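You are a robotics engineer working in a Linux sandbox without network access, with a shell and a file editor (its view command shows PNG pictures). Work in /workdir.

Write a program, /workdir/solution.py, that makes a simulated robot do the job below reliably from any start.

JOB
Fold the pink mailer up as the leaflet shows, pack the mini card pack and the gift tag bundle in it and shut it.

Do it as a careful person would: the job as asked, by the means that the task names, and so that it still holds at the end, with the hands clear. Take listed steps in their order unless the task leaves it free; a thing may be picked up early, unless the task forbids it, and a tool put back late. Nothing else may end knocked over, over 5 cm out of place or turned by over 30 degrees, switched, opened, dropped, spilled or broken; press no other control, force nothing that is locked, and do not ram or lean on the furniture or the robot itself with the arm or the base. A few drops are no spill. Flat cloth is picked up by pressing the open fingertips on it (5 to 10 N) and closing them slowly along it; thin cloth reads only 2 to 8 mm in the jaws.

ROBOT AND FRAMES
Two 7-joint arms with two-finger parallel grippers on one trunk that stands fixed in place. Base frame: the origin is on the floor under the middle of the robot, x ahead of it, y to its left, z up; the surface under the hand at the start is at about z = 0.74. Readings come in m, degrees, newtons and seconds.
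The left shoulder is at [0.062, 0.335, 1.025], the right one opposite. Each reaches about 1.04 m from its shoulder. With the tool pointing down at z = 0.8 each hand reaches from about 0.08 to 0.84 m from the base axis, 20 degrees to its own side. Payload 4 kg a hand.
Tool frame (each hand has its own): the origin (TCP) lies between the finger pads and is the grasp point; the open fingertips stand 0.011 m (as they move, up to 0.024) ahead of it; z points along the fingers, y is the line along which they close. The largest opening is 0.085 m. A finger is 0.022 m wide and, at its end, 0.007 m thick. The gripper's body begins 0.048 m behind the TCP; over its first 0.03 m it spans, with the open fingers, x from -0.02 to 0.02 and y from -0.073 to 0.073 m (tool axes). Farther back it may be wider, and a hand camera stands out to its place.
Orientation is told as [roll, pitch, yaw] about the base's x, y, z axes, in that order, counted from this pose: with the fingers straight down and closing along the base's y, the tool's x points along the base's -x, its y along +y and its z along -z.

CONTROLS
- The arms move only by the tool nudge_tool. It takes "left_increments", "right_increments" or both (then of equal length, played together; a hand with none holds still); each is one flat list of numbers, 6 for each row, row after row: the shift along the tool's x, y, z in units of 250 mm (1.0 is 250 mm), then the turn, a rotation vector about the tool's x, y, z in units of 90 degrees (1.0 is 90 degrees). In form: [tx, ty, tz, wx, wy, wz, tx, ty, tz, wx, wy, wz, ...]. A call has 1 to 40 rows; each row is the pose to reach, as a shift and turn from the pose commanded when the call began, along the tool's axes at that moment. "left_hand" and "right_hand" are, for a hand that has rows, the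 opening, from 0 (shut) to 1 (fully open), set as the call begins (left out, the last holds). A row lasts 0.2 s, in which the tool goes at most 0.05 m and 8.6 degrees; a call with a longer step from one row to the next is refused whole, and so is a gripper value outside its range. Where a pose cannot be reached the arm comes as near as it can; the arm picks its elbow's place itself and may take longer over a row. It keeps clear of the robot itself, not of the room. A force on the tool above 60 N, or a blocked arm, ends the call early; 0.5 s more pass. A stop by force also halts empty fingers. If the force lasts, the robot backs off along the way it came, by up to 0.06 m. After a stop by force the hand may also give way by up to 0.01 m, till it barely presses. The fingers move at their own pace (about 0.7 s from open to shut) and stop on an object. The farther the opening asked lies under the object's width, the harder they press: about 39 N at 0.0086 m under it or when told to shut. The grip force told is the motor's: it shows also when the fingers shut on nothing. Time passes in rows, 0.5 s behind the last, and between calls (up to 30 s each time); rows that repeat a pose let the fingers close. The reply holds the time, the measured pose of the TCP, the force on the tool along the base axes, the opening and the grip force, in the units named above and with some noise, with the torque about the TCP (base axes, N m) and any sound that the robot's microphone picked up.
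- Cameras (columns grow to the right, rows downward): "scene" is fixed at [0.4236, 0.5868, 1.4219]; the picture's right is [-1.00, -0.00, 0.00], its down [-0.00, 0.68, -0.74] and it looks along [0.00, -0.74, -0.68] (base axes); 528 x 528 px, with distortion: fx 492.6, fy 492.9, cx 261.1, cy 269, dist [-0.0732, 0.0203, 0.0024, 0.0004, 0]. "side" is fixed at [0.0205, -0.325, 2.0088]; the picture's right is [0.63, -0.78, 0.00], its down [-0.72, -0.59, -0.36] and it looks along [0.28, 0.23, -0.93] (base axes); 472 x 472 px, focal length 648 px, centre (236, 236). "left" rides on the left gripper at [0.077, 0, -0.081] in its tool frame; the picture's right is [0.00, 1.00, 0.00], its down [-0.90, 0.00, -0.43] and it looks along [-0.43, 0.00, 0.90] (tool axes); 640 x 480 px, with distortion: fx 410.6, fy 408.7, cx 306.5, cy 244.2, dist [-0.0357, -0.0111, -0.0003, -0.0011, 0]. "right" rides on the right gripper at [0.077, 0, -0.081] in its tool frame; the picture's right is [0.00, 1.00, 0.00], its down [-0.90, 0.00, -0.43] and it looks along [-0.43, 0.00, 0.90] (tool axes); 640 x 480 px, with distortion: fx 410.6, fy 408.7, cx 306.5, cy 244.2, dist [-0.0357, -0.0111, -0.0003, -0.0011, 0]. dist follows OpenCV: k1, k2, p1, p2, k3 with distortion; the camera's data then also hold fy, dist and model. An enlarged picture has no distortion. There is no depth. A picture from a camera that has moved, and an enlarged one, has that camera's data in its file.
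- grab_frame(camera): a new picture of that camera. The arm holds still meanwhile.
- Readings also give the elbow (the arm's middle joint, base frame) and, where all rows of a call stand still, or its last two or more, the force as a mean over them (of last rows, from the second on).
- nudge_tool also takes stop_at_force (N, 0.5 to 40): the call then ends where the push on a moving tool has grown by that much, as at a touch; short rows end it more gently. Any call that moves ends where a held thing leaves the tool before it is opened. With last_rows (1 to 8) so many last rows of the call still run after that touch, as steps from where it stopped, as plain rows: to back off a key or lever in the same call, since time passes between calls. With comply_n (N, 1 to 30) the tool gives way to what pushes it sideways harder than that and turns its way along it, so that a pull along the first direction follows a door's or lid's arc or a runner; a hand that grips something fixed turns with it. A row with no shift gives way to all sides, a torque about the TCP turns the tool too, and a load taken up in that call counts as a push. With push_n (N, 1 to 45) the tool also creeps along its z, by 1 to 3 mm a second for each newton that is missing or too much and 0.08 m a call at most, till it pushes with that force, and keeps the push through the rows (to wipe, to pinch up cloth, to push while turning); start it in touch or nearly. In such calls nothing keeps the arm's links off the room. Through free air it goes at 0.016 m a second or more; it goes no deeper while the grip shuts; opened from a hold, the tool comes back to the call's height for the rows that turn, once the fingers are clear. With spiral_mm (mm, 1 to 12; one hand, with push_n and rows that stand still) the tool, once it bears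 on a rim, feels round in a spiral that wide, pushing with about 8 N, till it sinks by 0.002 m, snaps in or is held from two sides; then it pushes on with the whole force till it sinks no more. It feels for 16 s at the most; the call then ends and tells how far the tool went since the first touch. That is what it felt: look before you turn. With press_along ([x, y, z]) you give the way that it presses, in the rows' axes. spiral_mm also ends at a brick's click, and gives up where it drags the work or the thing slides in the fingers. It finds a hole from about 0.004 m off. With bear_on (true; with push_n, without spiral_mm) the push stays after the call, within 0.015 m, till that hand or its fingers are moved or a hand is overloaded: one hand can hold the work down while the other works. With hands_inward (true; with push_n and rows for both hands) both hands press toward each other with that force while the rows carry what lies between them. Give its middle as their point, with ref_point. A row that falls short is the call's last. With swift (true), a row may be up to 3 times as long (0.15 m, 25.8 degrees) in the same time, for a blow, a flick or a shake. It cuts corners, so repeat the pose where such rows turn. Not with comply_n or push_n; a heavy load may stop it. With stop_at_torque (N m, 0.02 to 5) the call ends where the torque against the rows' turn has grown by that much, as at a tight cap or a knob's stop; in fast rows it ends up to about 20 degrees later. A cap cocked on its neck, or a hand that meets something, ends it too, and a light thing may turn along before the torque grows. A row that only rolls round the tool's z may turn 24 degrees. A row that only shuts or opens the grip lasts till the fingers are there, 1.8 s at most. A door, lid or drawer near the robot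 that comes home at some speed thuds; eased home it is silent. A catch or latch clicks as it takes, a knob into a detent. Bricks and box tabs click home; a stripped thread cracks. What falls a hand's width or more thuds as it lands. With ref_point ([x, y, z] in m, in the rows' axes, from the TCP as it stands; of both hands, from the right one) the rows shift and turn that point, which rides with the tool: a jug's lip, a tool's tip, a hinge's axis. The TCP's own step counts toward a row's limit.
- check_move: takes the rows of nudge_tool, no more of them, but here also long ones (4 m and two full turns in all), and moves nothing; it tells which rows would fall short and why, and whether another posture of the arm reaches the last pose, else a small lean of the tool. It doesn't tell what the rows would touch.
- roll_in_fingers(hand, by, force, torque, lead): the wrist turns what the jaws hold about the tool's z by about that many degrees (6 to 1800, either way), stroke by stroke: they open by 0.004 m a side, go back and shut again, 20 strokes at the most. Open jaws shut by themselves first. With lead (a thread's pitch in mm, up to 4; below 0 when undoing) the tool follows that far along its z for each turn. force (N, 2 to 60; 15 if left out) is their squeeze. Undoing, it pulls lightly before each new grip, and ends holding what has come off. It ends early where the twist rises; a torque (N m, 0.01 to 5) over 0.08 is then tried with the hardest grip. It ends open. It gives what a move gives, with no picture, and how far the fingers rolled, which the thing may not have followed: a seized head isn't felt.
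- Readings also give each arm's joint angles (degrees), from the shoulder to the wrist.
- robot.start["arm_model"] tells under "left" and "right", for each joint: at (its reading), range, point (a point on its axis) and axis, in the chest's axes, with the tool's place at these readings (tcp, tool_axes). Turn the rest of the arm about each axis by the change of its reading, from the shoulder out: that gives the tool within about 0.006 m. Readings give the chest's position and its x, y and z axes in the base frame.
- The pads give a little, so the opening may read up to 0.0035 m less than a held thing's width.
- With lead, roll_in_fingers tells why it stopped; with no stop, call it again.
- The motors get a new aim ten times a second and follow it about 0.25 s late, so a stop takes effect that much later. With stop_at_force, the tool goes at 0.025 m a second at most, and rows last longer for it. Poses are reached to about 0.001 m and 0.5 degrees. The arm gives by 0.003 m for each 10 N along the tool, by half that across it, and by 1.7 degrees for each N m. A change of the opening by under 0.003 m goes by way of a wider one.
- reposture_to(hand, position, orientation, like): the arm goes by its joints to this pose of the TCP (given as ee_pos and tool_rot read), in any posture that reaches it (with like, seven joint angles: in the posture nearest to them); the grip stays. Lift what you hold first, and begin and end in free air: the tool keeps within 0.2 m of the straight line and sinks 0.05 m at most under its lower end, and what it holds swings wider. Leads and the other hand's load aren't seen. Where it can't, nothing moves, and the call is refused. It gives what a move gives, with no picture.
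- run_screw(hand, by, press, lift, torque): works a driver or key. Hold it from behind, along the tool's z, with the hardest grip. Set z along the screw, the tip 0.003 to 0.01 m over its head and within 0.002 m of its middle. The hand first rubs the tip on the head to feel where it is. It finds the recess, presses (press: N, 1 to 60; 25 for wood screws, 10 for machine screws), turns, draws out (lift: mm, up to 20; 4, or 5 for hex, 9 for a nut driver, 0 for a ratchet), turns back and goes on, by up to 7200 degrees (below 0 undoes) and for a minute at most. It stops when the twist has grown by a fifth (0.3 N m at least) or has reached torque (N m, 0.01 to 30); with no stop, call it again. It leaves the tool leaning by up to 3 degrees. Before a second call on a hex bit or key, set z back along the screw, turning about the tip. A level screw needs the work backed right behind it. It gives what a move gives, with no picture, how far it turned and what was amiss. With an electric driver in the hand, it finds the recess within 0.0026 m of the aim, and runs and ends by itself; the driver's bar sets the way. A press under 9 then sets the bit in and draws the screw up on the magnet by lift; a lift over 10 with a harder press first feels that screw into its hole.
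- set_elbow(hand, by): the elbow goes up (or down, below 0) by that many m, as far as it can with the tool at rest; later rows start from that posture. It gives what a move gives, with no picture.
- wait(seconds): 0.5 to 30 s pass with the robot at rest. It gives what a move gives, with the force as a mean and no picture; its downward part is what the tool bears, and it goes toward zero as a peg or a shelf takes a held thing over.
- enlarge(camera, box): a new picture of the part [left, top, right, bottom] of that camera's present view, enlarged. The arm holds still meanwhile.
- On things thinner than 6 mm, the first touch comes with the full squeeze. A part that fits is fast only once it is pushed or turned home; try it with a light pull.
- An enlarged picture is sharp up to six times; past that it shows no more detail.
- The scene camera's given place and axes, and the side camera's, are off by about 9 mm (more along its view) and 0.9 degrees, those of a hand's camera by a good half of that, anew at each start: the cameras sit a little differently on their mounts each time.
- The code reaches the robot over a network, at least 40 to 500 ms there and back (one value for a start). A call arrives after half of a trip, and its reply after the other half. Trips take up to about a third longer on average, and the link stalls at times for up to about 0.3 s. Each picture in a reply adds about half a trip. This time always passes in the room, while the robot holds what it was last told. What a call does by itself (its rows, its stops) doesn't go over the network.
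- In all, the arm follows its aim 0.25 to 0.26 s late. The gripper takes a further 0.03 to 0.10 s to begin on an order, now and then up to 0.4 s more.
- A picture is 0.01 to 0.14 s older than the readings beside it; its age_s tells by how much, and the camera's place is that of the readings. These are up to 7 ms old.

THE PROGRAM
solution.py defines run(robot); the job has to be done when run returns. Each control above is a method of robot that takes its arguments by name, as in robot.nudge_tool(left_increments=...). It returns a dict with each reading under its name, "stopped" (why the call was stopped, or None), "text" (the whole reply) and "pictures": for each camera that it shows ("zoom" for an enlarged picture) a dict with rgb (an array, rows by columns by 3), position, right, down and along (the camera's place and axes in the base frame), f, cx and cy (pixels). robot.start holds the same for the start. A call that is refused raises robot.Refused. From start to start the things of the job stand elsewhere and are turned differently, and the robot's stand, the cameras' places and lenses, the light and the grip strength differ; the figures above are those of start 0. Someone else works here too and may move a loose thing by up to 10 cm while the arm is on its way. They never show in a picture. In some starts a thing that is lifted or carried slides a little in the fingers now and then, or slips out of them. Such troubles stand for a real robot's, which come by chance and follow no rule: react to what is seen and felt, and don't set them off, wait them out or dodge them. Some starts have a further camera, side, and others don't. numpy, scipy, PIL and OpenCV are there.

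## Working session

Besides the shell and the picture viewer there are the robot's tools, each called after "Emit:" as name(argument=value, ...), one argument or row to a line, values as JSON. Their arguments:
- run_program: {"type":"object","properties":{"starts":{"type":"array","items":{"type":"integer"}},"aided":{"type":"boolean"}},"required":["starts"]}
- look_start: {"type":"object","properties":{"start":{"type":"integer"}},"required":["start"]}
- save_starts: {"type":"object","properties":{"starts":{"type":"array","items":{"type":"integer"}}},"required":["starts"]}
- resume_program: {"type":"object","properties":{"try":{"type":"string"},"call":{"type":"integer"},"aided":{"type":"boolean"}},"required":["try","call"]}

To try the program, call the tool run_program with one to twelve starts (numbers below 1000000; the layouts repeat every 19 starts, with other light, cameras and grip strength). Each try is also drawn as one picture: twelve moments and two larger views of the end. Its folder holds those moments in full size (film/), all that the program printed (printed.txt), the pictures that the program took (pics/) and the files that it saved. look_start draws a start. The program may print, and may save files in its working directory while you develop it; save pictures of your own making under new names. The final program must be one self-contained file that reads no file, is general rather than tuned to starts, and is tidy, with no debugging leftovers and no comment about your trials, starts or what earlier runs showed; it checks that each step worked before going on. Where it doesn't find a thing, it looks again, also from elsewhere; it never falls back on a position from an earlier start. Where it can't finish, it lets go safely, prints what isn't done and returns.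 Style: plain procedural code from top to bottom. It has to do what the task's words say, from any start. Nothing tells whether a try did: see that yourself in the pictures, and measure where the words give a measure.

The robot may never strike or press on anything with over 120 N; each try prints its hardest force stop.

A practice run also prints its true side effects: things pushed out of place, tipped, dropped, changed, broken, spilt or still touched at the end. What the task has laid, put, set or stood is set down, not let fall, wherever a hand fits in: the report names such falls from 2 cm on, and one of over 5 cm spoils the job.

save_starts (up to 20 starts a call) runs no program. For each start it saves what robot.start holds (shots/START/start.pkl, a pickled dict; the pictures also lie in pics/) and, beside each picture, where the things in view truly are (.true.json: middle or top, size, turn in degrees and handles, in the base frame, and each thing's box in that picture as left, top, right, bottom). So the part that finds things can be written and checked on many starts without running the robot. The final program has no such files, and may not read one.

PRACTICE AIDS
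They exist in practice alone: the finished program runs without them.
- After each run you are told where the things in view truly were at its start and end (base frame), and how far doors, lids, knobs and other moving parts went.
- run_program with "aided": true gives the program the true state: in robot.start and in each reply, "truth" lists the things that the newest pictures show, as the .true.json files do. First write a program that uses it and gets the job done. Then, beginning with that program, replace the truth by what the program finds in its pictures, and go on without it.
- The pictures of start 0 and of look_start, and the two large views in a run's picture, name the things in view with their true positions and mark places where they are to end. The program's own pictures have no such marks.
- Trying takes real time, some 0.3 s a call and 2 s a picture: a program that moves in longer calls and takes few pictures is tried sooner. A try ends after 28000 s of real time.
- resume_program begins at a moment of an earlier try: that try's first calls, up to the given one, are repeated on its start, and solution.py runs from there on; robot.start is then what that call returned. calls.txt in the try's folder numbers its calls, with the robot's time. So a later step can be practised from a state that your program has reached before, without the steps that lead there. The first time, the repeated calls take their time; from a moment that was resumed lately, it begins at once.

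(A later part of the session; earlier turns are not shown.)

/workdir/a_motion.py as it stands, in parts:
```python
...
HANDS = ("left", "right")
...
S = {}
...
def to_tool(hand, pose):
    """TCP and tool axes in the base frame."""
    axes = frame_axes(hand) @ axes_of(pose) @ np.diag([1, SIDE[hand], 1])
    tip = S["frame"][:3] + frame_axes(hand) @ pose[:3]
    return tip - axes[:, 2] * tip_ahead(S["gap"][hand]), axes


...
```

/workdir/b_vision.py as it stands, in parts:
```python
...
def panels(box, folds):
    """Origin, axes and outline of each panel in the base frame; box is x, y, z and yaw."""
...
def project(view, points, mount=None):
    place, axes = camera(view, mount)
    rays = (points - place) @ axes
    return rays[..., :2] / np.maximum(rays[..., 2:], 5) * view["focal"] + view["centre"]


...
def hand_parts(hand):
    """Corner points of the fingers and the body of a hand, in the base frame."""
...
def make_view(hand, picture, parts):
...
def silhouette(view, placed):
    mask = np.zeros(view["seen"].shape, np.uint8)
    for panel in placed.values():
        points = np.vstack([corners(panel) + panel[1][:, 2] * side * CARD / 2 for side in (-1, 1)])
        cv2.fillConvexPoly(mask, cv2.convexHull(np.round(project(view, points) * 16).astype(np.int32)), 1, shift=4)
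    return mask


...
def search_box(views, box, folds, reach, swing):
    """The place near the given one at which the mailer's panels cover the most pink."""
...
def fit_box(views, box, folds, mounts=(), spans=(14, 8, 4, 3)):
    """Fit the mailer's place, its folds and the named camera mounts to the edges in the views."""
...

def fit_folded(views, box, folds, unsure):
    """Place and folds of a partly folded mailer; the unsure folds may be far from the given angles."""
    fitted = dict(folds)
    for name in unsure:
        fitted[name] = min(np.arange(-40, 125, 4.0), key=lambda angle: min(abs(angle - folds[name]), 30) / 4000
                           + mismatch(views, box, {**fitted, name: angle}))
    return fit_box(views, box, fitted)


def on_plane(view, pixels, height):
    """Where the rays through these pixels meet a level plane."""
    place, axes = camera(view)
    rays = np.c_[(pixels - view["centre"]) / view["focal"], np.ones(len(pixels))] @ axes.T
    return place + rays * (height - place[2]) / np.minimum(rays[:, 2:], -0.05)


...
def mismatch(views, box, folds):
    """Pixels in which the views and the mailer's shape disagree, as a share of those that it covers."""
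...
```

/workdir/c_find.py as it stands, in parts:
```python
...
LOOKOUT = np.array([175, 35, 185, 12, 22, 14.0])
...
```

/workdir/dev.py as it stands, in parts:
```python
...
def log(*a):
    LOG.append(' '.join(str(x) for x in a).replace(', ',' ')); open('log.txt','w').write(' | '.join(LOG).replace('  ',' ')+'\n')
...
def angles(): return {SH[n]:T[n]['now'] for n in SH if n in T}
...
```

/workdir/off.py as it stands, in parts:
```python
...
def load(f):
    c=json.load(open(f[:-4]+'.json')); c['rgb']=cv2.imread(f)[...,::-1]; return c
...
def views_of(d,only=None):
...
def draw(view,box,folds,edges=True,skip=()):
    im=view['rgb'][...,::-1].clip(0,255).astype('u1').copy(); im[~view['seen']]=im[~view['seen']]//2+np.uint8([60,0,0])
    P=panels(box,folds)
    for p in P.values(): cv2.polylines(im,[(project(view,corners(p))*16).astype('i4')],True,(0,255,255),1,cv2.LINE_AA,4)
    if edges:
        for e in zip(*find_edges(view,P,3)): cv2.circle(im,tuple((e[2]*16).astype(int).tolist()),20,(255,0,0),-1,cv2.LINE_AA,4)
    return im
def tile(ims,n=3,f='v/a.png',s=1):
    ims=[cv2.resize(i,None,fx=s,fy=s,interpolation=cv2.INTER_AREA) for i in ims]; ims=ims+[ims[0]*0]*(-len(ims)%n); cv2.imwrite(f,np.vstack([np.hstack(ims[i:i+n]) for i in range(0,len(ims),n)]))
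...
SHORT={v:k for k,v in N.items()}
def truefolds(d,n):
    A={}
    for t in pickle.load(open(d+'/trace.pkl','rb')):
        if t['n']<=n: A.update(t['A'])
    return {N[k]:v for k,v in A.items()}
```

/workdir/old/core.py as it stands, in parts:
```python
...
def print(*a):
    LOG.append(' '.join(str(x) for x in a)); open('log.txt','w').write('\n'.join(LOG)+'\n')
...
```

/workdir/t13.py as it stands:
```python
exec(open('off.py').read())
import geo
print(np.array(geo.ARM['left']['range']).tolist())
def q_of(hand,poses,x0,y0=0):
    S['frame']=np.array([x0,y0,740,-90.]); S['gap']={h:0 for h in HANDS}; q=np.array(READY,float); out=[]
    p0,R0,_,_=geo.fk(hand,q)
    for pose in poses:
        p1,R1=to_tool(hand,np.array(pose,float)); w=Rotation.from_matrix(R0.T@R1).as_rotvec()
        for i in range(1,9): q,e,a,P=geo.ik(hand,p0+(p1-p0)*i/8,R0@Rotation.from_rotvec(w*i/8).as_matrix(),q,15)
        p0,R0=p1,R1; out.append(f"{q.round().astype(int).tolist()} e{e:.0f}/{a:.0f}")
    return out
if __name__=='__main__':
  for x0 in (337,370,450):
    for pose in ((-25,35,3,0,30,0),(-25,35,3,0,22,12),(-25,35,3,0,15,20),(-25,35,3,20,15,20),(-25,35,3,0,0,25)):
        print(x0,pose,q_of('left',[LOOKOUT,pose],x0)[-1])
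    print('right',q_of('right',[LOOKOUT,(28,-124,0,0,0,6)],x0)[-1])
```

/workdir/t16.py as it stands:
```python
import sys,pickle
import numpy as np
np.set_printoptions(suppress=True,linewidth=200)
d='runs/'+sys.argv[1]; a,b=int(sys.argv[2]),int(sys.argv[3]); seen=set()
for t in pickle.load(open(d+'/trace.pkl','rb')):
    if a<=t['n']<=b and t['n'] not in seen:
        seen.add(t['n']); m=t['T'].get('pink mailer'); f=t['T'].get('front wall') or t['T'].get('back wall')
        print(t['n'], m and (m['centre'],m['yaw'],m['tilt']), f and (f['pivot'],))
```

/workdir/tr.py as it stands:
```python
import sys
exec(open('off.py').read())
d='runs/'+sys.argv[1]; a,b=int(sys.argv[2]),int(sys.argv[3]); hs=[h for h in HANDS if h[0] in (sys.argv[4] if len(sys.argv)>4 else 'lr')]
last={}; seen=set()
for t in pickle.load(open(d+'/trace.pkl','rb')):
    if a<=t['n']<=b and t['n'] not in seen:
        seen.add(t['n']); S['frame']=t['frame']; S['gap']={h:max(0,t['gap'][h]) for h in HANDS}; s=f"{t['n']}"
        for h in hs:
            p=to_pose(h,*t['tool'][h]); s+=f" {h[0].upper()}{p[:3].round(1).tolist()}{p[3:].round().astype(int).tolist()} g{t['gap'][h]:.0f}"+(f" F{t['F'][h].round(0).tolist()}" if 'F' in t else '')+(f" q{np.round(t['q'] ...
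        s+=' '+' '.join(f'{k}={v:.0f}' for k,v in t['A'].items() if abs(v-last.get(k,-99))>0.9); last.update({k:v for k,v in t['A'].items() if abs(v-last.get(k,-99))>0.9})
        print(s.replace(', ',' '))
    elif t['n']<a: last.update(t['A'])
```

```bash
cd /workdir && ./lg; python3 tr.py 053_start3 296 370 lr | cut -c1-170 | awk 'NR%1==0' | grep -v "g85.*g85" | head -60
```

```text
06:49:39
runs/053_start3
>@271 box[447 0 -89] err[-0.9 1.3 -0.2] m4 F=87 B=86 Li=88 Lo=89 Ri=88/86 Ro=90 | grfrwa.l >@283 box[467 1 -89] err[-0.8 1.3 -0.2] m4 | febo grli.l >@288 box[468 1 -90] err[-1.1 1.6 -0.3] m3 lid=5 | fotu.r >@297 box[468 0 -89] err[-0.8 1.7 -0.3] m6 lid=1 tuck=29/53 | >@303 box[468 0 -89] err[-0.9 1.5 -0.2] m6 tuck=29/53 | febo grli.l >@308 box[469 0 -90] err[-1.0 1.5 -0.3] m6 lid=7/5 tuck=41/53 | fotu.r >@317 box[469 0 -89] err[-0.8 1.3 -0.1] m5 lid=1 tuck=55 | hosiwa.l >@322 box[469 0 -90] err[-0.7 1.4 -0.2] m5 | fowi.r >@331 box[469 0 -89] err[-0.9 1.4 -0.1] m5 Rw=93 | hosiwa.r >@336 box[469 -1 -89] err[-0.9 1.0 0.1] m5 | fowi.l >@345 box[474 -3 -93] err[-1.2 1.1 -0.1] m6 B=90 Lw=87 | hosiwa.r >@350 box[475 -3 -93] err[-0.5 1.3 -0.1] m6 | clli.l >@363 box[473 -1 -92] err[-1.2 2.7 -0.1] m7 lid=87/91 Lo=84/90 tuck=89 Lw=100/89 | DONE 697s | 367  STATE lid=91 Lfe=89 Lo=90 Lt=91 Li=88 Lw=89 Rfe=90 Rbe=90 Ro=90 Rt=93 Ri=86 Rw=92 | box [4.0 474.0 1.0] yaw -92.0 tilt 0
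304 L[148.4 61.9 104.7][90 85 0] g61 F[-0.0 0.0 -0.0] R[174.4 36.0 184.8][12 22 14] g85 F[-0.0 -1.0 -1.0] 
305 L[58.5 61.7 95.7][89 85 0] g61 F[1.0 1.0 -0.0] R[174.4 36.1 184.7][12 22 14] g85 F[0.0 -1.0 0.0] 
306 L[58.2 61.4 96.0][90 85 0] g3 F[0.0 1.0 -1.0] R[174.3 36.1 184.7][12 22 14] g85 F[-0.0 -0.0 -1.0] lid=5
307 L[58.2 61.3 96.0][90 85 0] g3 F[-1.0 0.0 0.0] R[174.4 36.1 184.7][12 22 14] g85 F[-1.0 -0.0 -0.0] 
308 L[58.2 61.3 96.0][90 85 0] g3 F[-1.0 0.0 0.0] R[174.4 36.1 184.7][12 22 14] g85 F[-1.0 -0.0 -0.0] 
309 L[58.9 60.2 96.0][90 85 0] g3 F[0.0 -0.0 1.0] R[-1.4 89.9 201.9][0 0 0] g0 F[-0.0 0.0 1.0] 
310 L[58.8 59.8 96.0][90 85 0] g3 F[-2.0 -1.0 -0.0] R[-0.8 13.5 156.0][0 0 0] g0 F[-0.0 1.0 3.0] tuck=106
311 L[59.1 60.4 96.1][90 85 0] g3 F[-0.0 0.0 0.0] R[-2.0 43.6 204.5][0 0 0] g0 F[-1.0 0.0 1.0] tuck=56
312 L[59.3 60.4 95.9][90 85 0] g3 F[-0.0 -1.0 0.0] R[169.0 0.7 213.9][0 20 0] g0 F[-0.0 -1.0 1.0] 
313 L[59.1 60.7 96.2][90 85 0] g40 F[1.0 1.0 -0.0] R[169.1 0.7 214.1][0 20 0] g0 F[-0.0 -1.0 0.0] lid=1
314 L[189.7 0.2 120.7][45 40 0] g40 F[0.0 -0.0 -1.0] R[168.7 0.9 214.0][0 20 0] g0 F[0.0 -1.0 -0.0] 
315 L[174.8 35.1 184.4][12 22 14] g84 F[0.0 -0.0 -1.0] R[173.8 34.6 184.4][12 22 14] g85 F[-0.0 -0.0 -1.0] 
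316 L[174.8 35.1 184.4][12 22 14] g84 F[0.0 -0.0 -1.0] R[173.8 34.6 184.4][12 22 14] g85 F[-0.0 -0.0 -1.0] 
317 L[174.8 35.1 184.4][12 22 14] g84 F[0.0 -0.0 -1.0] R[173.8 34.6 184.4][12 22 14] g85 F[-0.0 -0.0 -1.0] 
318 L[80.8 -0.0 85.0][90 78 0] g0 F[-0.0 0.0 -0.0] R[174.0 34.0 184.5][12 22 14] g85 F[-0.0 -1.0 1.0] 
319 L[80.7 -0.4 76.7][90 78 0] g0 F[0.0 0.0 -1.0] R[174.0 34.0 184.5][12 22 14] g85 F[-0.0 1.0 0.0] 
320 L[80.5 0.2 72.3][89 82 0] g0 F[2.0 1.0 28.0] R[174.0 33.6 184.7][12 22 14] g85 F[-0.0 -1.0 -1.0] Lo=90 Lt=92
321 L[80.5 0.2 72.3][89 82 0] g0 F[2.0 0.0 26.0] R[173.7 34.3 184.9][12 22 14] g85 F[0.0 -1.0 1.0] 
322 L[80.5 0.2 72.3][89 82 0] g0 F[2.0 0.0 26.0] R[173.7 34.3 184.9][12 22 14] g85 F[0.0 -1.0 1.0] 
323 L[80.3 0.0 72.3][89 82 0] g0 F[3.0 0.0 26.0] R[99.3 89.5 119.0][0 72 10] g0 F[-0.0 0.0 0.0] 
324 L[80.0 -0.1 72.4][89 82 0] g0 F[3.0 1.0 27.0] R[45.4 42.8 119.6][0 72 -18] g0 F[1.0 -2.0 -0.0] lid=-5 Lt=93 Li=88 Rw=161
325 L[80.0 -0.0 72.4][89 82 0] g0 F[3.0 2.0 27.0] R[45.3 43.2 119.7][0 72 -18] g0 F[1.0 -0.0 -0.0] 
326 L[79.9 -0.1 72.4][89 82 0] g0 F[1.0 2.0 28.0] R[187.7 10.8 158.8][5 45 5] g0 F[1.0 -1.0 -0.0] B=87 lid=-1 Rw=93
327 L[80.4 -0.2 85.9][90 80 0] g0 F[1.0 -1.0 -1.0] R[187.6 11.0 158.7][5 45 5] g0 F[1.0 -0.0 0.0] Lo=90 Lt=92
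328 L[190.8 2.1 129.8][45 40 0] g0 F[0.0 -0.0 1.0] R[188.1 10.9 158.8][5 45 5] g0 F[0.0 0.0 -1.0] 
332 L[176.3 37.3 184.4][12 22 14] g85 F[-1.0 1.0 -0.0] R[80.9 0.2 84.8][90 78 0] g0 F[0.0 -1.0 -0.0] 
333 L[176.3 37.3 184.3][12 22 14] g85 F[0.0 -0.0 0.0] R[81.1 -0.5 74.8][90 78 0] g0 F[-0.0 1.0 -0.0] 
334 L[176.3 37.0 184.5][12 22 14] g85 F[-1.0 1.0 0.0] R[80.6 -0.7 71.9][90 82 0] g0 F[1.0 1.0 25.0] Ro=90 Rt=94
335 L[175.4 36.4 184.0][12 22 14] g85 F[-0.0 1.0 -0.0] R[80.6 -0.7 71.9][90 82 0] g0 F[0.0 1.0 25.0] 
336 L[175.4 36.4 184.0][12 22 14] g85 F[-0.0 1.0 -0.0] R[80.6 -0.7 71.9][90 82 0] g0 F[0.0 1.0 25.0] 
337 L[100.1 90.9 118.1][0 72 10] g0 F[0.0 -0.0 0.0] R[80.1 -0.8 71.9][90 82 0] g0 F[1.0 2.0 26.0] 
338 L[46.3 43.8 118.5][0 72 -18] g0 F[1.0 -1.0 -1.0] R[81.3 -0.5 71.8][90 82 0] g0 F[3.0 1.0 25.0] lid=-6 Lw=152 Rfe=90 Rbe=90
339 L[45.8 44.4 119.1][0 72 -18] g0 F[1.0 -2.0 -1.0] R[81.2 -0.4 71.7][90 82 0] g0 F[4.0 1.0 25.0] 
340 L[191.3 12.0 159.4][5 45 5] g0 F[-1.0 0.0 0.0] R[81.1 -0.5 71.7][90 82 0] g0 F[2.0 2.0 24.0] B=90 lid=-1 Lw=87
341 L[190.9 12.4 158.6][5 45 5] g0 F[0.0 -0.0 0.0] R[80.6 0.3 85.8][90 80 0] g0 F[-0.0 0.0 1.0] Rfe=90 Rbe=90 Ro=90
342 L[190.9 12.4 158.6][5 45 5] g0 F[-1.0 1.0 0.0] R[190.5 0.5 130.8][45 40 0] g0 F[-1.0 -1.0 0.0] 
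346 L[180.0 21.7 183.6][15 23 13] g85 F[-0.0 1.0 0.0] R[81.5 -0.1 84.3][90 78 0] g0 F[1.0 0.0 0.0] 
347 L[179.9 21.7 183.6][15 23 13] g85 F[-0.0 -1.0 -1.0] R[81.3 -0.5 75.7][90 78 0] g0 F[-0.0 -0.0 -0.0] 
348 L[180.0 21.4 183.8][15 23 13] g85 F[-0.0 0.0 0.0] R[81.2 -0.1 71.8][89 82 0] g0 F[2.0 -0.0 28.0] Ro=90
349 L[175.2 36.1 183.8][12 22 14] g85 F[-0.0 -0.0 -1.0] R[81.2 -0.1 71.8][89 82 0] g0 F[1.0 1.0 28.0] 
350 L[175.2 36.1 183.8][12 22 14] g85 F[-0.0 -0.0 -1.0] R[81.2 -0.1 71.8][89 82 0] g0 F[1.0 1.0 28.0] 
351 L[-8.9 54.1 184.8][90 0 24] g59 F[-0.0 -0.0 0.0] R[81.1 -0.8 71.8][90 82 0] g0 F[2.0 1.0 27.0] 
352 L[-10.1 -16.0 73.3][90 0 -11] g61 F[-1.0 -1.0 2.0] R[81.1 -0.8 71.8][90 82 0] g0 F[1.0 0.0 27.0] lid=64 tuck=110 Lw=88
353 L[-10.0 -15.2 73.0][90 0 -5] g63 F[-0.0 -2.0 8.0] R[81.1 -0.9 71.8][90 82 0] g0 F[1.0 1.0 29.0] lid=68
354 L[-9.5 -62.2 66.1][90 0 -4] g66 F[-0.0 0.0 1.0] R[80.9 -1.0 71.8][90 82 0] g0 F[2.0 1.0 28.0] lid=84 tuck=94
355 L[-9.3 -67.8 60.7][90 0 -4] g67 F[1.0 1.0 2.0] R[80.9 -1.0 71.8][90 82 0] g0 F[1.0 0.0 28.0] lid=88 tuck=92
356 L[-9.7 -65.2 53.8][90 0 -5] g69 F[0.0 2.0 9.0] R[80.9 -1.0 71.8][90 82 0] g0 F[1.0 1.0 28.0] lid=91 tuck=88
357 L[-9.1 -65.6 122.6][90 0 -4] g66 F[1.0 0.0 0.0] R[80.9 -1.1 71.8][89 82 1] g0 F[2.0 0.0 29.0] 
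358 L[-8.7 -65.2 122.5][90 0 -4] g66 F[1.0 1.0 -1.0] R[80.6 -1.1 86.8][90 80 0] g0 F[0.0 0.0 1.0] Ro=90
359 L[-9.1 -65.2 122.5][90 0 -4] g66 F[0.0 0.0 1.0] R[189.5 -0.0 130.1][45 40 0] g0 F[-0.0 -0.0 0.0] 
360 L[188.8 -0.2 159.7][20 30 0] g66 F[-1.0 -1.0 0.0] R[189.6 0.1 130.2][45 41 0] g0 F[-0.0 -0.0 -0.0] 
```

View /workdir/runs/053_start3/film.png

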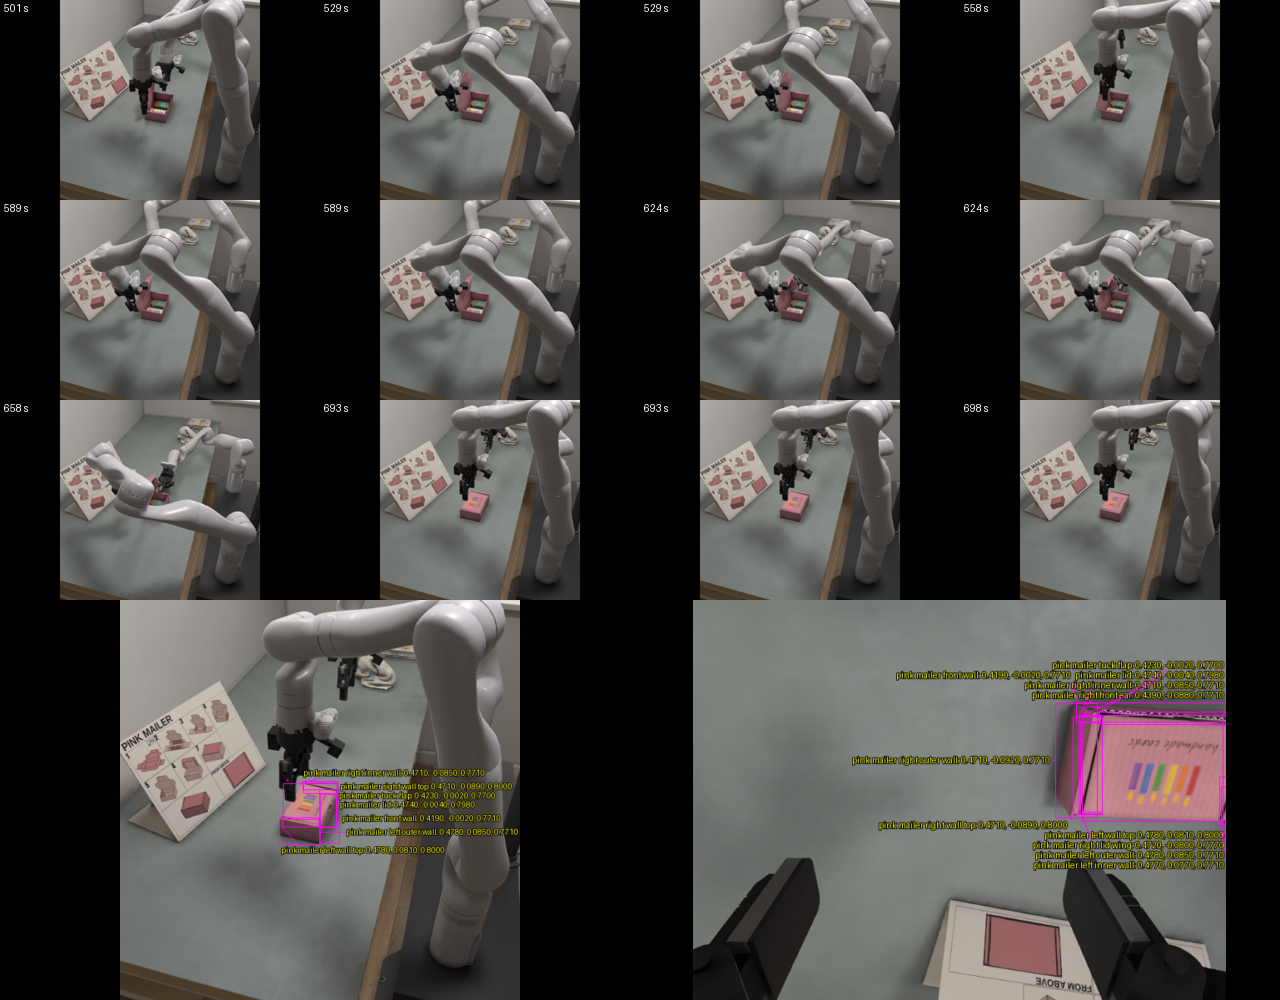

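```bash
cd /workdir && python3 t16.py 053_start3 322 341 | cut -c1-50; cat t14.py; python3 t14.py 053_start3:296 053_start3:297 053_start3:316 053_start3:317 053_start3:362 053_start3:363
```

```text
322 ([0.47, -0.001, 0.741], -89.0, 0) ([0.416, -0.
323 ([0.47, -0.002, 0.741], -89.0, 0) ([0.416, -0.
324 ([0.47, -0.002, 0.741], -89.0, 0) None
325 ([0.47, -0.002, 0.741], -89.0, 0) None
326 ([0.47, -0.002, 0.741], -89.0, 0) ([0.416, -0.
327 ([0.47, -0.002, 0.741], -89.0, 0) ([0.416, -0.
328 ([0.47, -0.002, 0.741], -89.0, 0) None
329 ([0.47, -0.002, 0.741], -89.0, 0) None
330 ([0.47, -0.002, 0.741], -89.0, 0) None
331 ([0.47, -0.002, 0.741], -89.0, 0) None
332 ([0.47, -0.002, 0.741], -89.0, 0) ([0.416, -0.
333 ([0.47, -0.002, 0.741], -89.0, 0) ([0.416, -0.
334 ([0.47, -0.002, 0.741], -89.0, 0) ([0.416, -0.
335 ([0.47, -0.002, 0.741], -89.0, 0) ([0.416, -0.
336 ([0.47, -0.002, 0.741], -89.0, 0) ([0.416, -0.
337 ([0.47, -0.002, 0.741], -89.0, 0) ([0.416, -0.
338 ([0.475, -0.004, 0.742], -93.0, 0) None
339 ([0.475, -0.004, 0.741], -93.0, 0) None
340 ([0.475, -0.004, 0.741], -93.0, 0) ([0.421, -0
341 ([0.475, -0.004, 0.741], -93.0, 0) ([0.421, -0
import sys
exec(open('off.py').read())
ims=[]
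for a in sys.argv[1:]:
    r,n=a.split(':'); n=int(n); d='runs/'+r; v=views_of(d,[n])[n]; tr=pickle.load(open(d+'/trace.pkl','rb'))
    t=[t for t in tr if t['n']<=n+1][-1]; t=[u for u in tr if u['n']<=n+1 and u['n']>=n][-1]
    im=draw(v,t['box'],t['folds'],False); m=silhouette(v,panels(t['box'],t['folds']))>0
    im[m&(v['card']<0)]=(0,200,0); im[~m&(v['card']>0)]=(255,120,0); ims.append(im)
tile(ims,min(len(ims),3),s=0.75)
```

View /workdir/v/a.png

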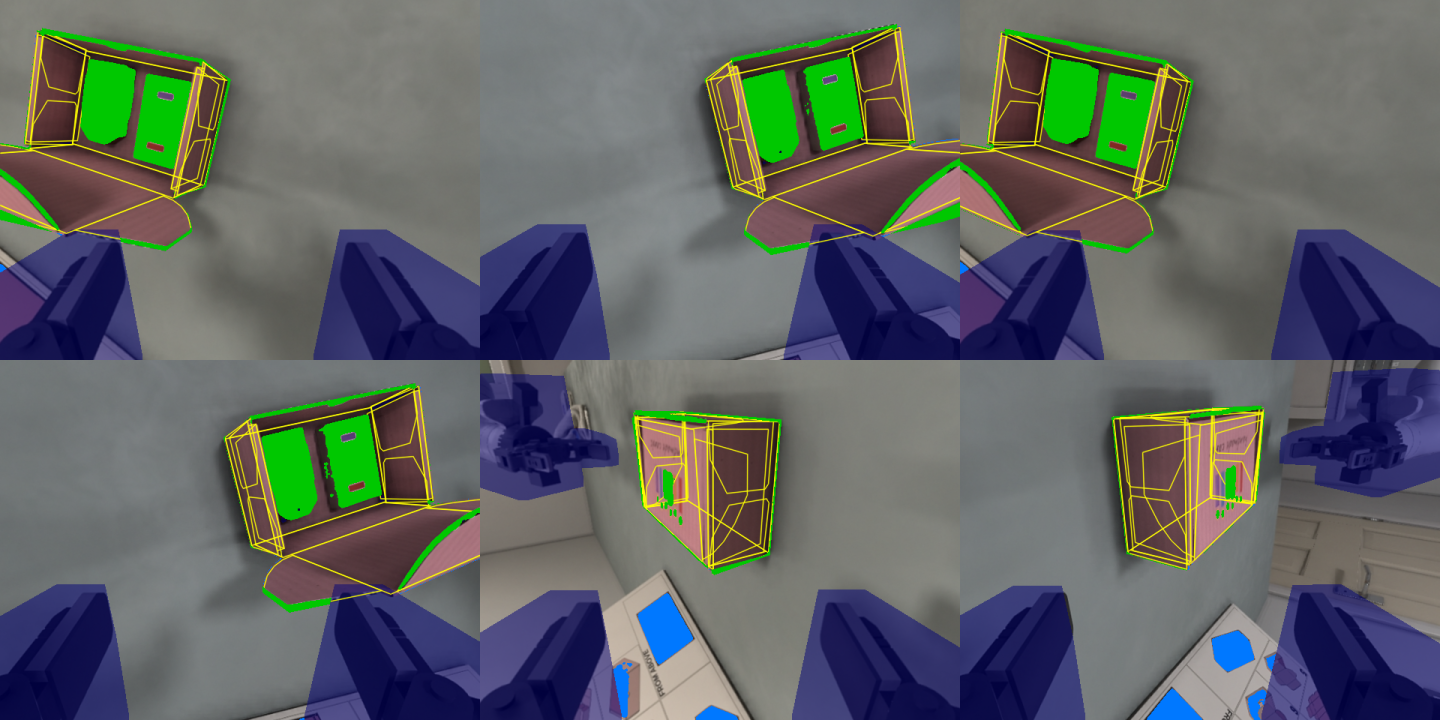

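```bash
cd /workdir && cat > t18.py <<'E'
exec(open('off.py').read())
d='runs/053_start3'; V_=views_of(d,[296,297,362,363]); K=pickle.load(open(d+'/kept.pkl','rb'))
s=pickle.loads(K[296]); S.update(packed=s['packed'],locked=s['locked'])
vs=[V_[296],V_[297]]; box=s['box']; f=s['folds']; print(f)
_,c,y=0,0,0
b=search_box(vs,box,f,12,6); print(b-box)
for name in('lid','tuck'):
    print(name,[(a,round(mismatch(vs,b,{**f,name:a})*1000)) for a in (range(-12,20,4) if name=='lid' else range(0,110,8))])
    print(name,[(a,round(mismatch(vs,box,{**f,name:a})*1000)) for a in (range(-12,20,4) if name=='lid' else range(0,110,8))])
s=pickle.loads(K[362]); vs=[V_[362],V_[363]]; box=s['box']; f=s['folds']; print(f)
print([(a,round(mismatch(vs,box,{**f,'lid':a})*1000)) for a in range(60,100,3)])
E
python3 t18.py
```

```text
{'front': np.float64(87.06544459135338), 'back': np.float64(85.7907032982178), 'lid': np.float64(4.713883685023043), 'left back ear': np.float64(87.70070868821826), 'right back ear': np.float64(91.93453722308764), 'left front ear': np.float64(87.59764957522265), 'right front ear': np.float64(88.95065773293757), 'left inner': np.float64(88.0), 'left outer': np.float64(89.900127328004), 'left top': 90, 'right inner': np.float64(88.0), 'right outer': np.float64(88.75946898359909), 'right top': 90, 'tuck': 53}
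[4. 0. 0. 0.]
lid [(-12, 133), (-8, 112), (-4, 90), (0, 61), (4, 53), (8, 106), (12, 194), (16, 295)]
lid [(-12, 126), (-8, 105), (-4, 81), (0, 57), (4, 87), (8, 165), (12, 255), (16, 368)]
tuck [(0, 69), (8, 61), (16, 52), (24, 45), (32, 55), (40, 55), (48, 56), (56, 57), (64, 68), (72, 78), (80, 83), (88, 86), (96, 88), (104, 87)]
tuck [(0, 91), (8, 83), (16, 78), (24, 84), (32, 95), (40, 95), (48, 95), (56, 102), (64, 114), (72, 123), (80, 128), (88, 131), (96, 131), (104, 131)]
{'front': np.float64(87.19450529086771), 'back': np.float64(90.17334316930294), 'lid': 90, 'left back ear': np.float64(87.70070868821826), 'right back ear': np.float64(91.93453722308764), 'left front ear': np.float64(87.59764957522265), 'right front ear': np.float64(88.95065773293757), 'left inner': np.float64(88.0), 'left outer': np.float64(89.97389183385827), 'left top': 90, 'right inner': np.float64(88.0), 'right outer': np.float64(89.90622569415703), 'right top': 90, 'tuck': 90, 'right wing': np.float64(93.39232009126701), 'left wing': np.float64(87.52771465592204)}
[(60, 157), (63, 153), (66, 148), (69, 142), (72, 132), (75, 119), (78, 104), (81, 88), (84, 76), (87, 67), (90, 67), (93, 66), (96, 66), (99, 66)]
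```

```bash
cd /workdir && head -30 t15.py; echo ----; head -30 t12.py; ls runs | tail -22; nproc
```

```text
__name__='x'
exec(open('t13.py').read())
S['folds']=dict(back=87,lid=1)
for x0 in (450,467,485):
    print(x0)
    print(' wing',q_of('right',[LOOKOUT,(175,0,150,0,50,0),on_wing(-30,72,10),on_wing(90,72,-5),on_wing(170,72,-18)],x0)[2:])
    print(' lid',q_of('left',[LOOKOUT,(150,-10,200,30,30,0),astride(0,52,24),astride(0,85,24),astride(20,105,26),astride(30,106,25)],x0)[2:])
    print(' side',q_of('left',[LOOKOUT,SIDELONG],x0)[1:],q_of('left',[LOOKOUT,at((86,0,61.8),0,70,0,y=-7)],x0)[1:])
----
exec(open('off.py').read())
d='runs/047_start5'
vs=views_of(d)
tr=pickle.load(open(d+'/trace.pkl','rb'))
E={}
def ears(h,e,a): return {k+' '+j+' ear':a for k in h for j in e}
def side(h): return {h+p:90 for p in(' outer',' top',' inner')}
L,R=['left'],['right']
steps=[((71,72),dict(front=14),['front']),((89,),dict(back=47,lid=0),['back']),((103,104),dict(back=85,**ears(HANDS,['back'],-16)),['back']),
((118,),dict(front=88,**ears(HANDS,['front'],-24)),['front','back']),((125,),ears(R,['front','back'],88),['back','front','right front ear','right back ear']),((132,),{},['back']),
((142,),dict(back=87,**ears(L,['front','back'],88)),['back','left front ear','left back ear']),((165,166),side('left'),['back','left outer']),((171,),{},['back']),((197,198),side('right'),['back','right outer']),((233,234),{},['back'])]
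for ns,new,unsure in steps:
    V_=[vs[n] for n in ns]; S['mount']=dict(V_[0]['t']['mount']); box=V_[0]['t']['box']; E.update(new); S['packed']=[1] if ns[0]>200 else []
    t=time.time(); box=search_box(V_,box,E,12,6); box,E,c=fit_folded(V_,box,E,unsure); tf=truefolds(d,ns[-1])
    print(ns,box.round(1),c,f'mis {mismatch(V_,box,E):.3f} {time.time()-t:.1f}s',' '.join(f'{SHORT[k]}={v:.0f}/{tf.get(k,0):.0f}' for k,v in E.items()))
046_start16
046_start6
046_start7
047_start10
047_start16
047_start5
048_start10
048_start16
048_start5
049_start5
050_start0
050_start11
050_start16
050_start2
050_start3
050_start8
051_start0
051_start2
051_start3
051_start8
052_start3
053_start3
2
```

```bash
cd /workdir && cp b_vision.py old/b_vision_0700.py && python3 - <<'E'
s=open('b_vision.py').read()
a=s.index('def fit_folded'); b=s.index('def on_plane')
s=s[:a]+'''def pink_covered(views, box, folds):
    """Pink pixels less other pixels within the mailer's outline."""
    placed = panels(box, folds)
    return sum(view["card"][silhouette(view, placed) > 0].sum() for view in views)


def fit_folded(views, box, folds, unsure):
    """Place and folds of a partly folded mailer; the unsure folds may be far from the given angles."""
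    fitted, doubt = dict(folds), abs(pink_covered(views, box, folds)) / 4000
    for name in unsure:
        fitted[name] = max(np.arange(-40, 125, 4.0), key=lambda angle: pink_covered(views, box, {**fitted, name: angle})
                           - doubt * min(abs(angle - folds[name]), 30))
    return fit_box(views, box, fitted)


'''+s[b:]
open('b_vision.py','w').write(s)
E
cat > t19.py <<'E'
import sys
exec(open('off.py').read())
old={}; exec(open('a_motion.py').read()+open('old/b_vision_0700.py').read(),old); old['S']=S
for r in sys.argv[1:]:
    d='runs/'+r; V_=views_of(d); K=pickle.load(open(d+'/kept.pkl','rb')); prev=None
    for n in map(int,re.findall(r'>@(\d+)',open(d+'/log.txt').read())):
        ns=[n-1,n] if n-1 in V_ else [n]
        if n not in V_: continue
        ts=[t for t in pickle.load(open(d+'/trace.pkl','rb')) if t['n']==n]; t0,t1=ts[0],ts[-1]
        s=pickle.loads(K[n]); S.update(packed=s['packed'],locked=s['locked'],mount=s['mount'])
        f=t0['folds']; un=[k for k in f if k not in S['locked'] and (prev is None or k not in prev or abs(prev[k]-f[k])>6)]; 
        if prev is None: un=[k for k in un if k=='back']
        prev=t1['folds']; tf=truefolds(d,n); vs=[V_[k] for k in ns]
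        cases=[(f,un)] if un else []
        nxt=[k for k in('tuck','right wing','left wing') if k not in f][:1]
        if nxt and len(S['packed'])==2: cases.append(({**f,nxt[0]:53 if nxt[0]=='tuck' else 92},nxt))
        for f,un in cases:
            b=search_box(vs,t0['box'],f,12,6); o=''
            r0=old['fit_folded'](vs,b,f,un)[1]; r1=fit_folded(vs,b,f,un)[1]
            for k in un:
                if max(abs(r0[k]-tf.get(k,0)),abs(r1[k]-tf.get(k,0)))>3 : o+=f" {SHORT[k]} exp{f[k]:.0f} true{tf.get(k,0):.0f} old{r0[k]:.0f} new{r1[k]:.0f}"
            if o: print(r,ns,o)
E
(python3 t19.py 053_start3 051_start0 051_start2 > v/o1.txt &  python3 t19.py 051_start3 051_start8 050_start16 050_start11 > v/o2.txt; wait); cat v/o1.txt v/o2.txt
```

```text
053_start3 [270, 271]  B exp86 true0 old86 new86
053_start3 [270, 271]  tuck exp53 true0 old52 new-4
053_start3 [282, 283]  tuck exp53 true0 old52 new4
053_start3 [288]  tuck exp53 true0 old52 new12
053_start3 [296, 297]  tuck exp53 true53 old29 new29
053_start3 [308]  Rw exp92 true3 old8 new8
053_start3 [316, 317]  tuck exp53 true56 old30 new30
053_start3 [362, 363]  lid exp90 true91 old87 new87
051_start0 [223]  Ri exp21 true21 old27 new27
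051_start0 [277, 278]  tuck exp53 true-0 old52 new4
051_start0 [283]  tuck exp53 true-0 old52 new28
051_start0 [295]  Lw exp92 true-0 old92 new80
051_start0 [317, 318]  lid exp90 true91 old83 new83
051_start2 [199]  Ri exp21 true22 old26 new26
051_start2 [253, 254]  tuck exp53 true0 old52 new0
051_start2 [259]  tuck exp53 true0 old52 new28
051_start2 [271]  Lw exp92 true-0 old92 new92
051_start2 [293, 294]  lid exp90 true91 old83 new83
051_start3 [146]  Lfe exp-25 true-26 old-4 new-4
051_start3 [270, 271]  tuck exp53 true-0 old52 new0
051_start3 [276]  tuck exp53 true-0 old28 new24
051_start3 [288]  Lw exp92 true2 old92 new92
051_start3 [294]  Lw exp92 true2 old92 new80
051_start3 [300]  Lw exp92 true3 old92 new76
051_start8 [150]  Rfe exp88 true88 old-3 new-3
051_start8 [213]  Ri exp21 true22 old27 new27
051_start8 [267, 268]  tuck exp53 true0 old52 new4
051_start8 [273]  tuck exp53 true0 old52 new24
051_start8 [285]  Lw exp92 true-0 old92 new72
051_start8 [307, 308]  lid exp90 true91 old84 new84
050_start16 [217, 218]  Li exp90 true81 old124 new124 Lo exp90 true5 old23 new23
050_start11 [132]  Rfe exp88 true88 old-3 new89
050_start11 [196, 197]  Li exp90 true78 old124 new124 Lo exp90 true4 old9 new9
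```

```bash
cd /workdir && cat > t20.py <<'E'
exec(open('t13.py').read().split("if __name__")[0])
S['mount']={h:np.zeros(6) for h in HANDS}
def fake(hand,pose):
    S['frame']=np.array([467,0,740,-90.]); S['gap']={h:85 for h in HANDS}; tcp,ax=to_tool(hand,np.array(pose,float))
    S['reply']={hand+'_ee_pos':tcp/1000,hand+'_tool_rot':Rotation.from_matrix(ax@np.diag([-1,1,-1])).as_euler('xyz',degrees=True),hand+'_gripper_width':0.085}
    pic=dict(f=410,cx=320,cy=240,rgb=np.full((480,640,3),128),position=(tcp+ax@[77,0,-81])/1000,right=ax@[0,1,0],down=ax@[-.9,0,-.43],along=ax@[-.43,0,.9])
    return make_view(hand,pic,hand_parts(hand)[:2])
F={'front':90,'back':87,'lid':1,'tuck':53,**{h+p:90 for h in HANDS for p in(' outer',' top',' inner',' front ear',' back ear')}}
box=np.array([467,0,740,-90.]); ims=[]
if __name__=='__main__':
  for pose in (LOOKOUT,(200,35,220,12,42,14),(200,10,200,0,50,5),(200,-10,200,0,50,-5),(210,0,170,0,60,0),(190,20,180,0,50,10)):
    v=fake('right',pose); m0=silhouette(v,panels(box,F))>0
    print(pose,q_of('right',[LOOKOUT,pose],467)[-1],(m0&v['seen']).sum(),[int((((silhouette(v,panels(box,{**F,'tuck':a}))>0)^m0)&v['seen']).sum()) for a in (0,20,30,40,65,80)])
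    im=draw(v,box,F,False); im[m0]=im[m0]//2+np.uint8([60,30,120])
    cv2.polylines(im,[project(v,np.array([[660,-150,740],[660,150,740],[760,150,920],[760,-150,920.]])).astype('i4')],True,(0,0,255)); ims.append(im)
  tile(ims,3,s=0.5)
E
python3 t20.py
```

```text
[[-175.0, 175.0], [-126.0, 126.0], [-175.0, 175.0], [2.0, 145.0], [-175.0, 175.0], [-117.0, 117.0], [-175.0, 175.0]]
[175.  35. 185.  12.  22.  14.] [-21, 43, -45, 81, 4, 73, 149] e0/0 65970 [2940, 1377, 418, 2, 528, 1630]
(200, 35, 220, 12, 42, 14) [-43, 56, -68, 82, 6, 74, 152] e0/0 40914 [8816, 4654, 2389, 2039, 2144, 3911]
(200, 10, 200, 0, 50, 5) [-56, 70, -88, 99, 25, 60, 154] e0/0 45071 [7338, 5787, 4330, 2668, 1016, 1564]
(200, -10, 200, 0, 50, -5) [-64, 68, -90, 112, 28, 46, 153] e0/0 52125 [7131, 6088, 4636, 2882, 2223, 2665]
(210, 0, 170, 0, 60, 0) [-64, 86, -92, 106, 34, 55, 154] e0/0 50444 [5880, 4926, 3813, 2393, 2209, 3440]
(190, 20, 180, 0, 50, 10) [-51, 73, -85, 94, 24, 64, 154] e0/0 49015 [7354, 6533, 4971, 3097, 1305, 2127]
```

View /workdir/v/a.png

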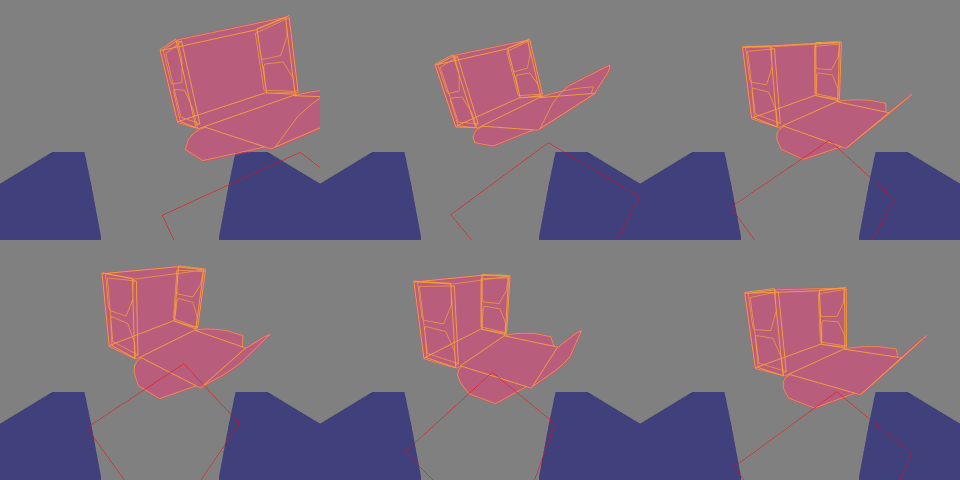

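```bash
cd /workdir && cat > t18.py <<'E'
exec(open('off.py').read())
d='runs/053_start3'; V_=views_of(d,[362,363]); K=pickle.load(open(d+'/kept.pkl','rb'))
s=pickle.loads(K[362]); S.update(packed=s['packed'],locked=s['locked']); vs=[V_[362],V_[363]]; box=s['box']; f=s['folds']
S['locked']=S['locked']+[h+p for h in HANDS for p in(' outer',' inner',' wing')]+['tuck']
b=search_box(vs,box,f,12,6)
print([(a,round(pink_covered(vs,b,{**f,'lid':a})/100)) for a in range(72,100,4)])
b,g,c=fit_folded(vs,b,f,['lid']); print(b,c,{k:round(g[k],1) for k in('lid','back','front')})
ims=[cv2.resize(draw(v,b,g)[40:300,150:460],None,fx=2.3,fy=2.3) for v in vs]; tile(ims,2)
E
python3 t18.py
```

```text
[(72, 514), (76, 527), (80, 539), (84, 549), (88, 556), (92, 556), (96, 556)]
[473.3   -1.38 740.08 -92.35] 495 {'lid': np.float64(85.6), 'back': np.float64(91.0), 'front': np.float64(87.6)}
```

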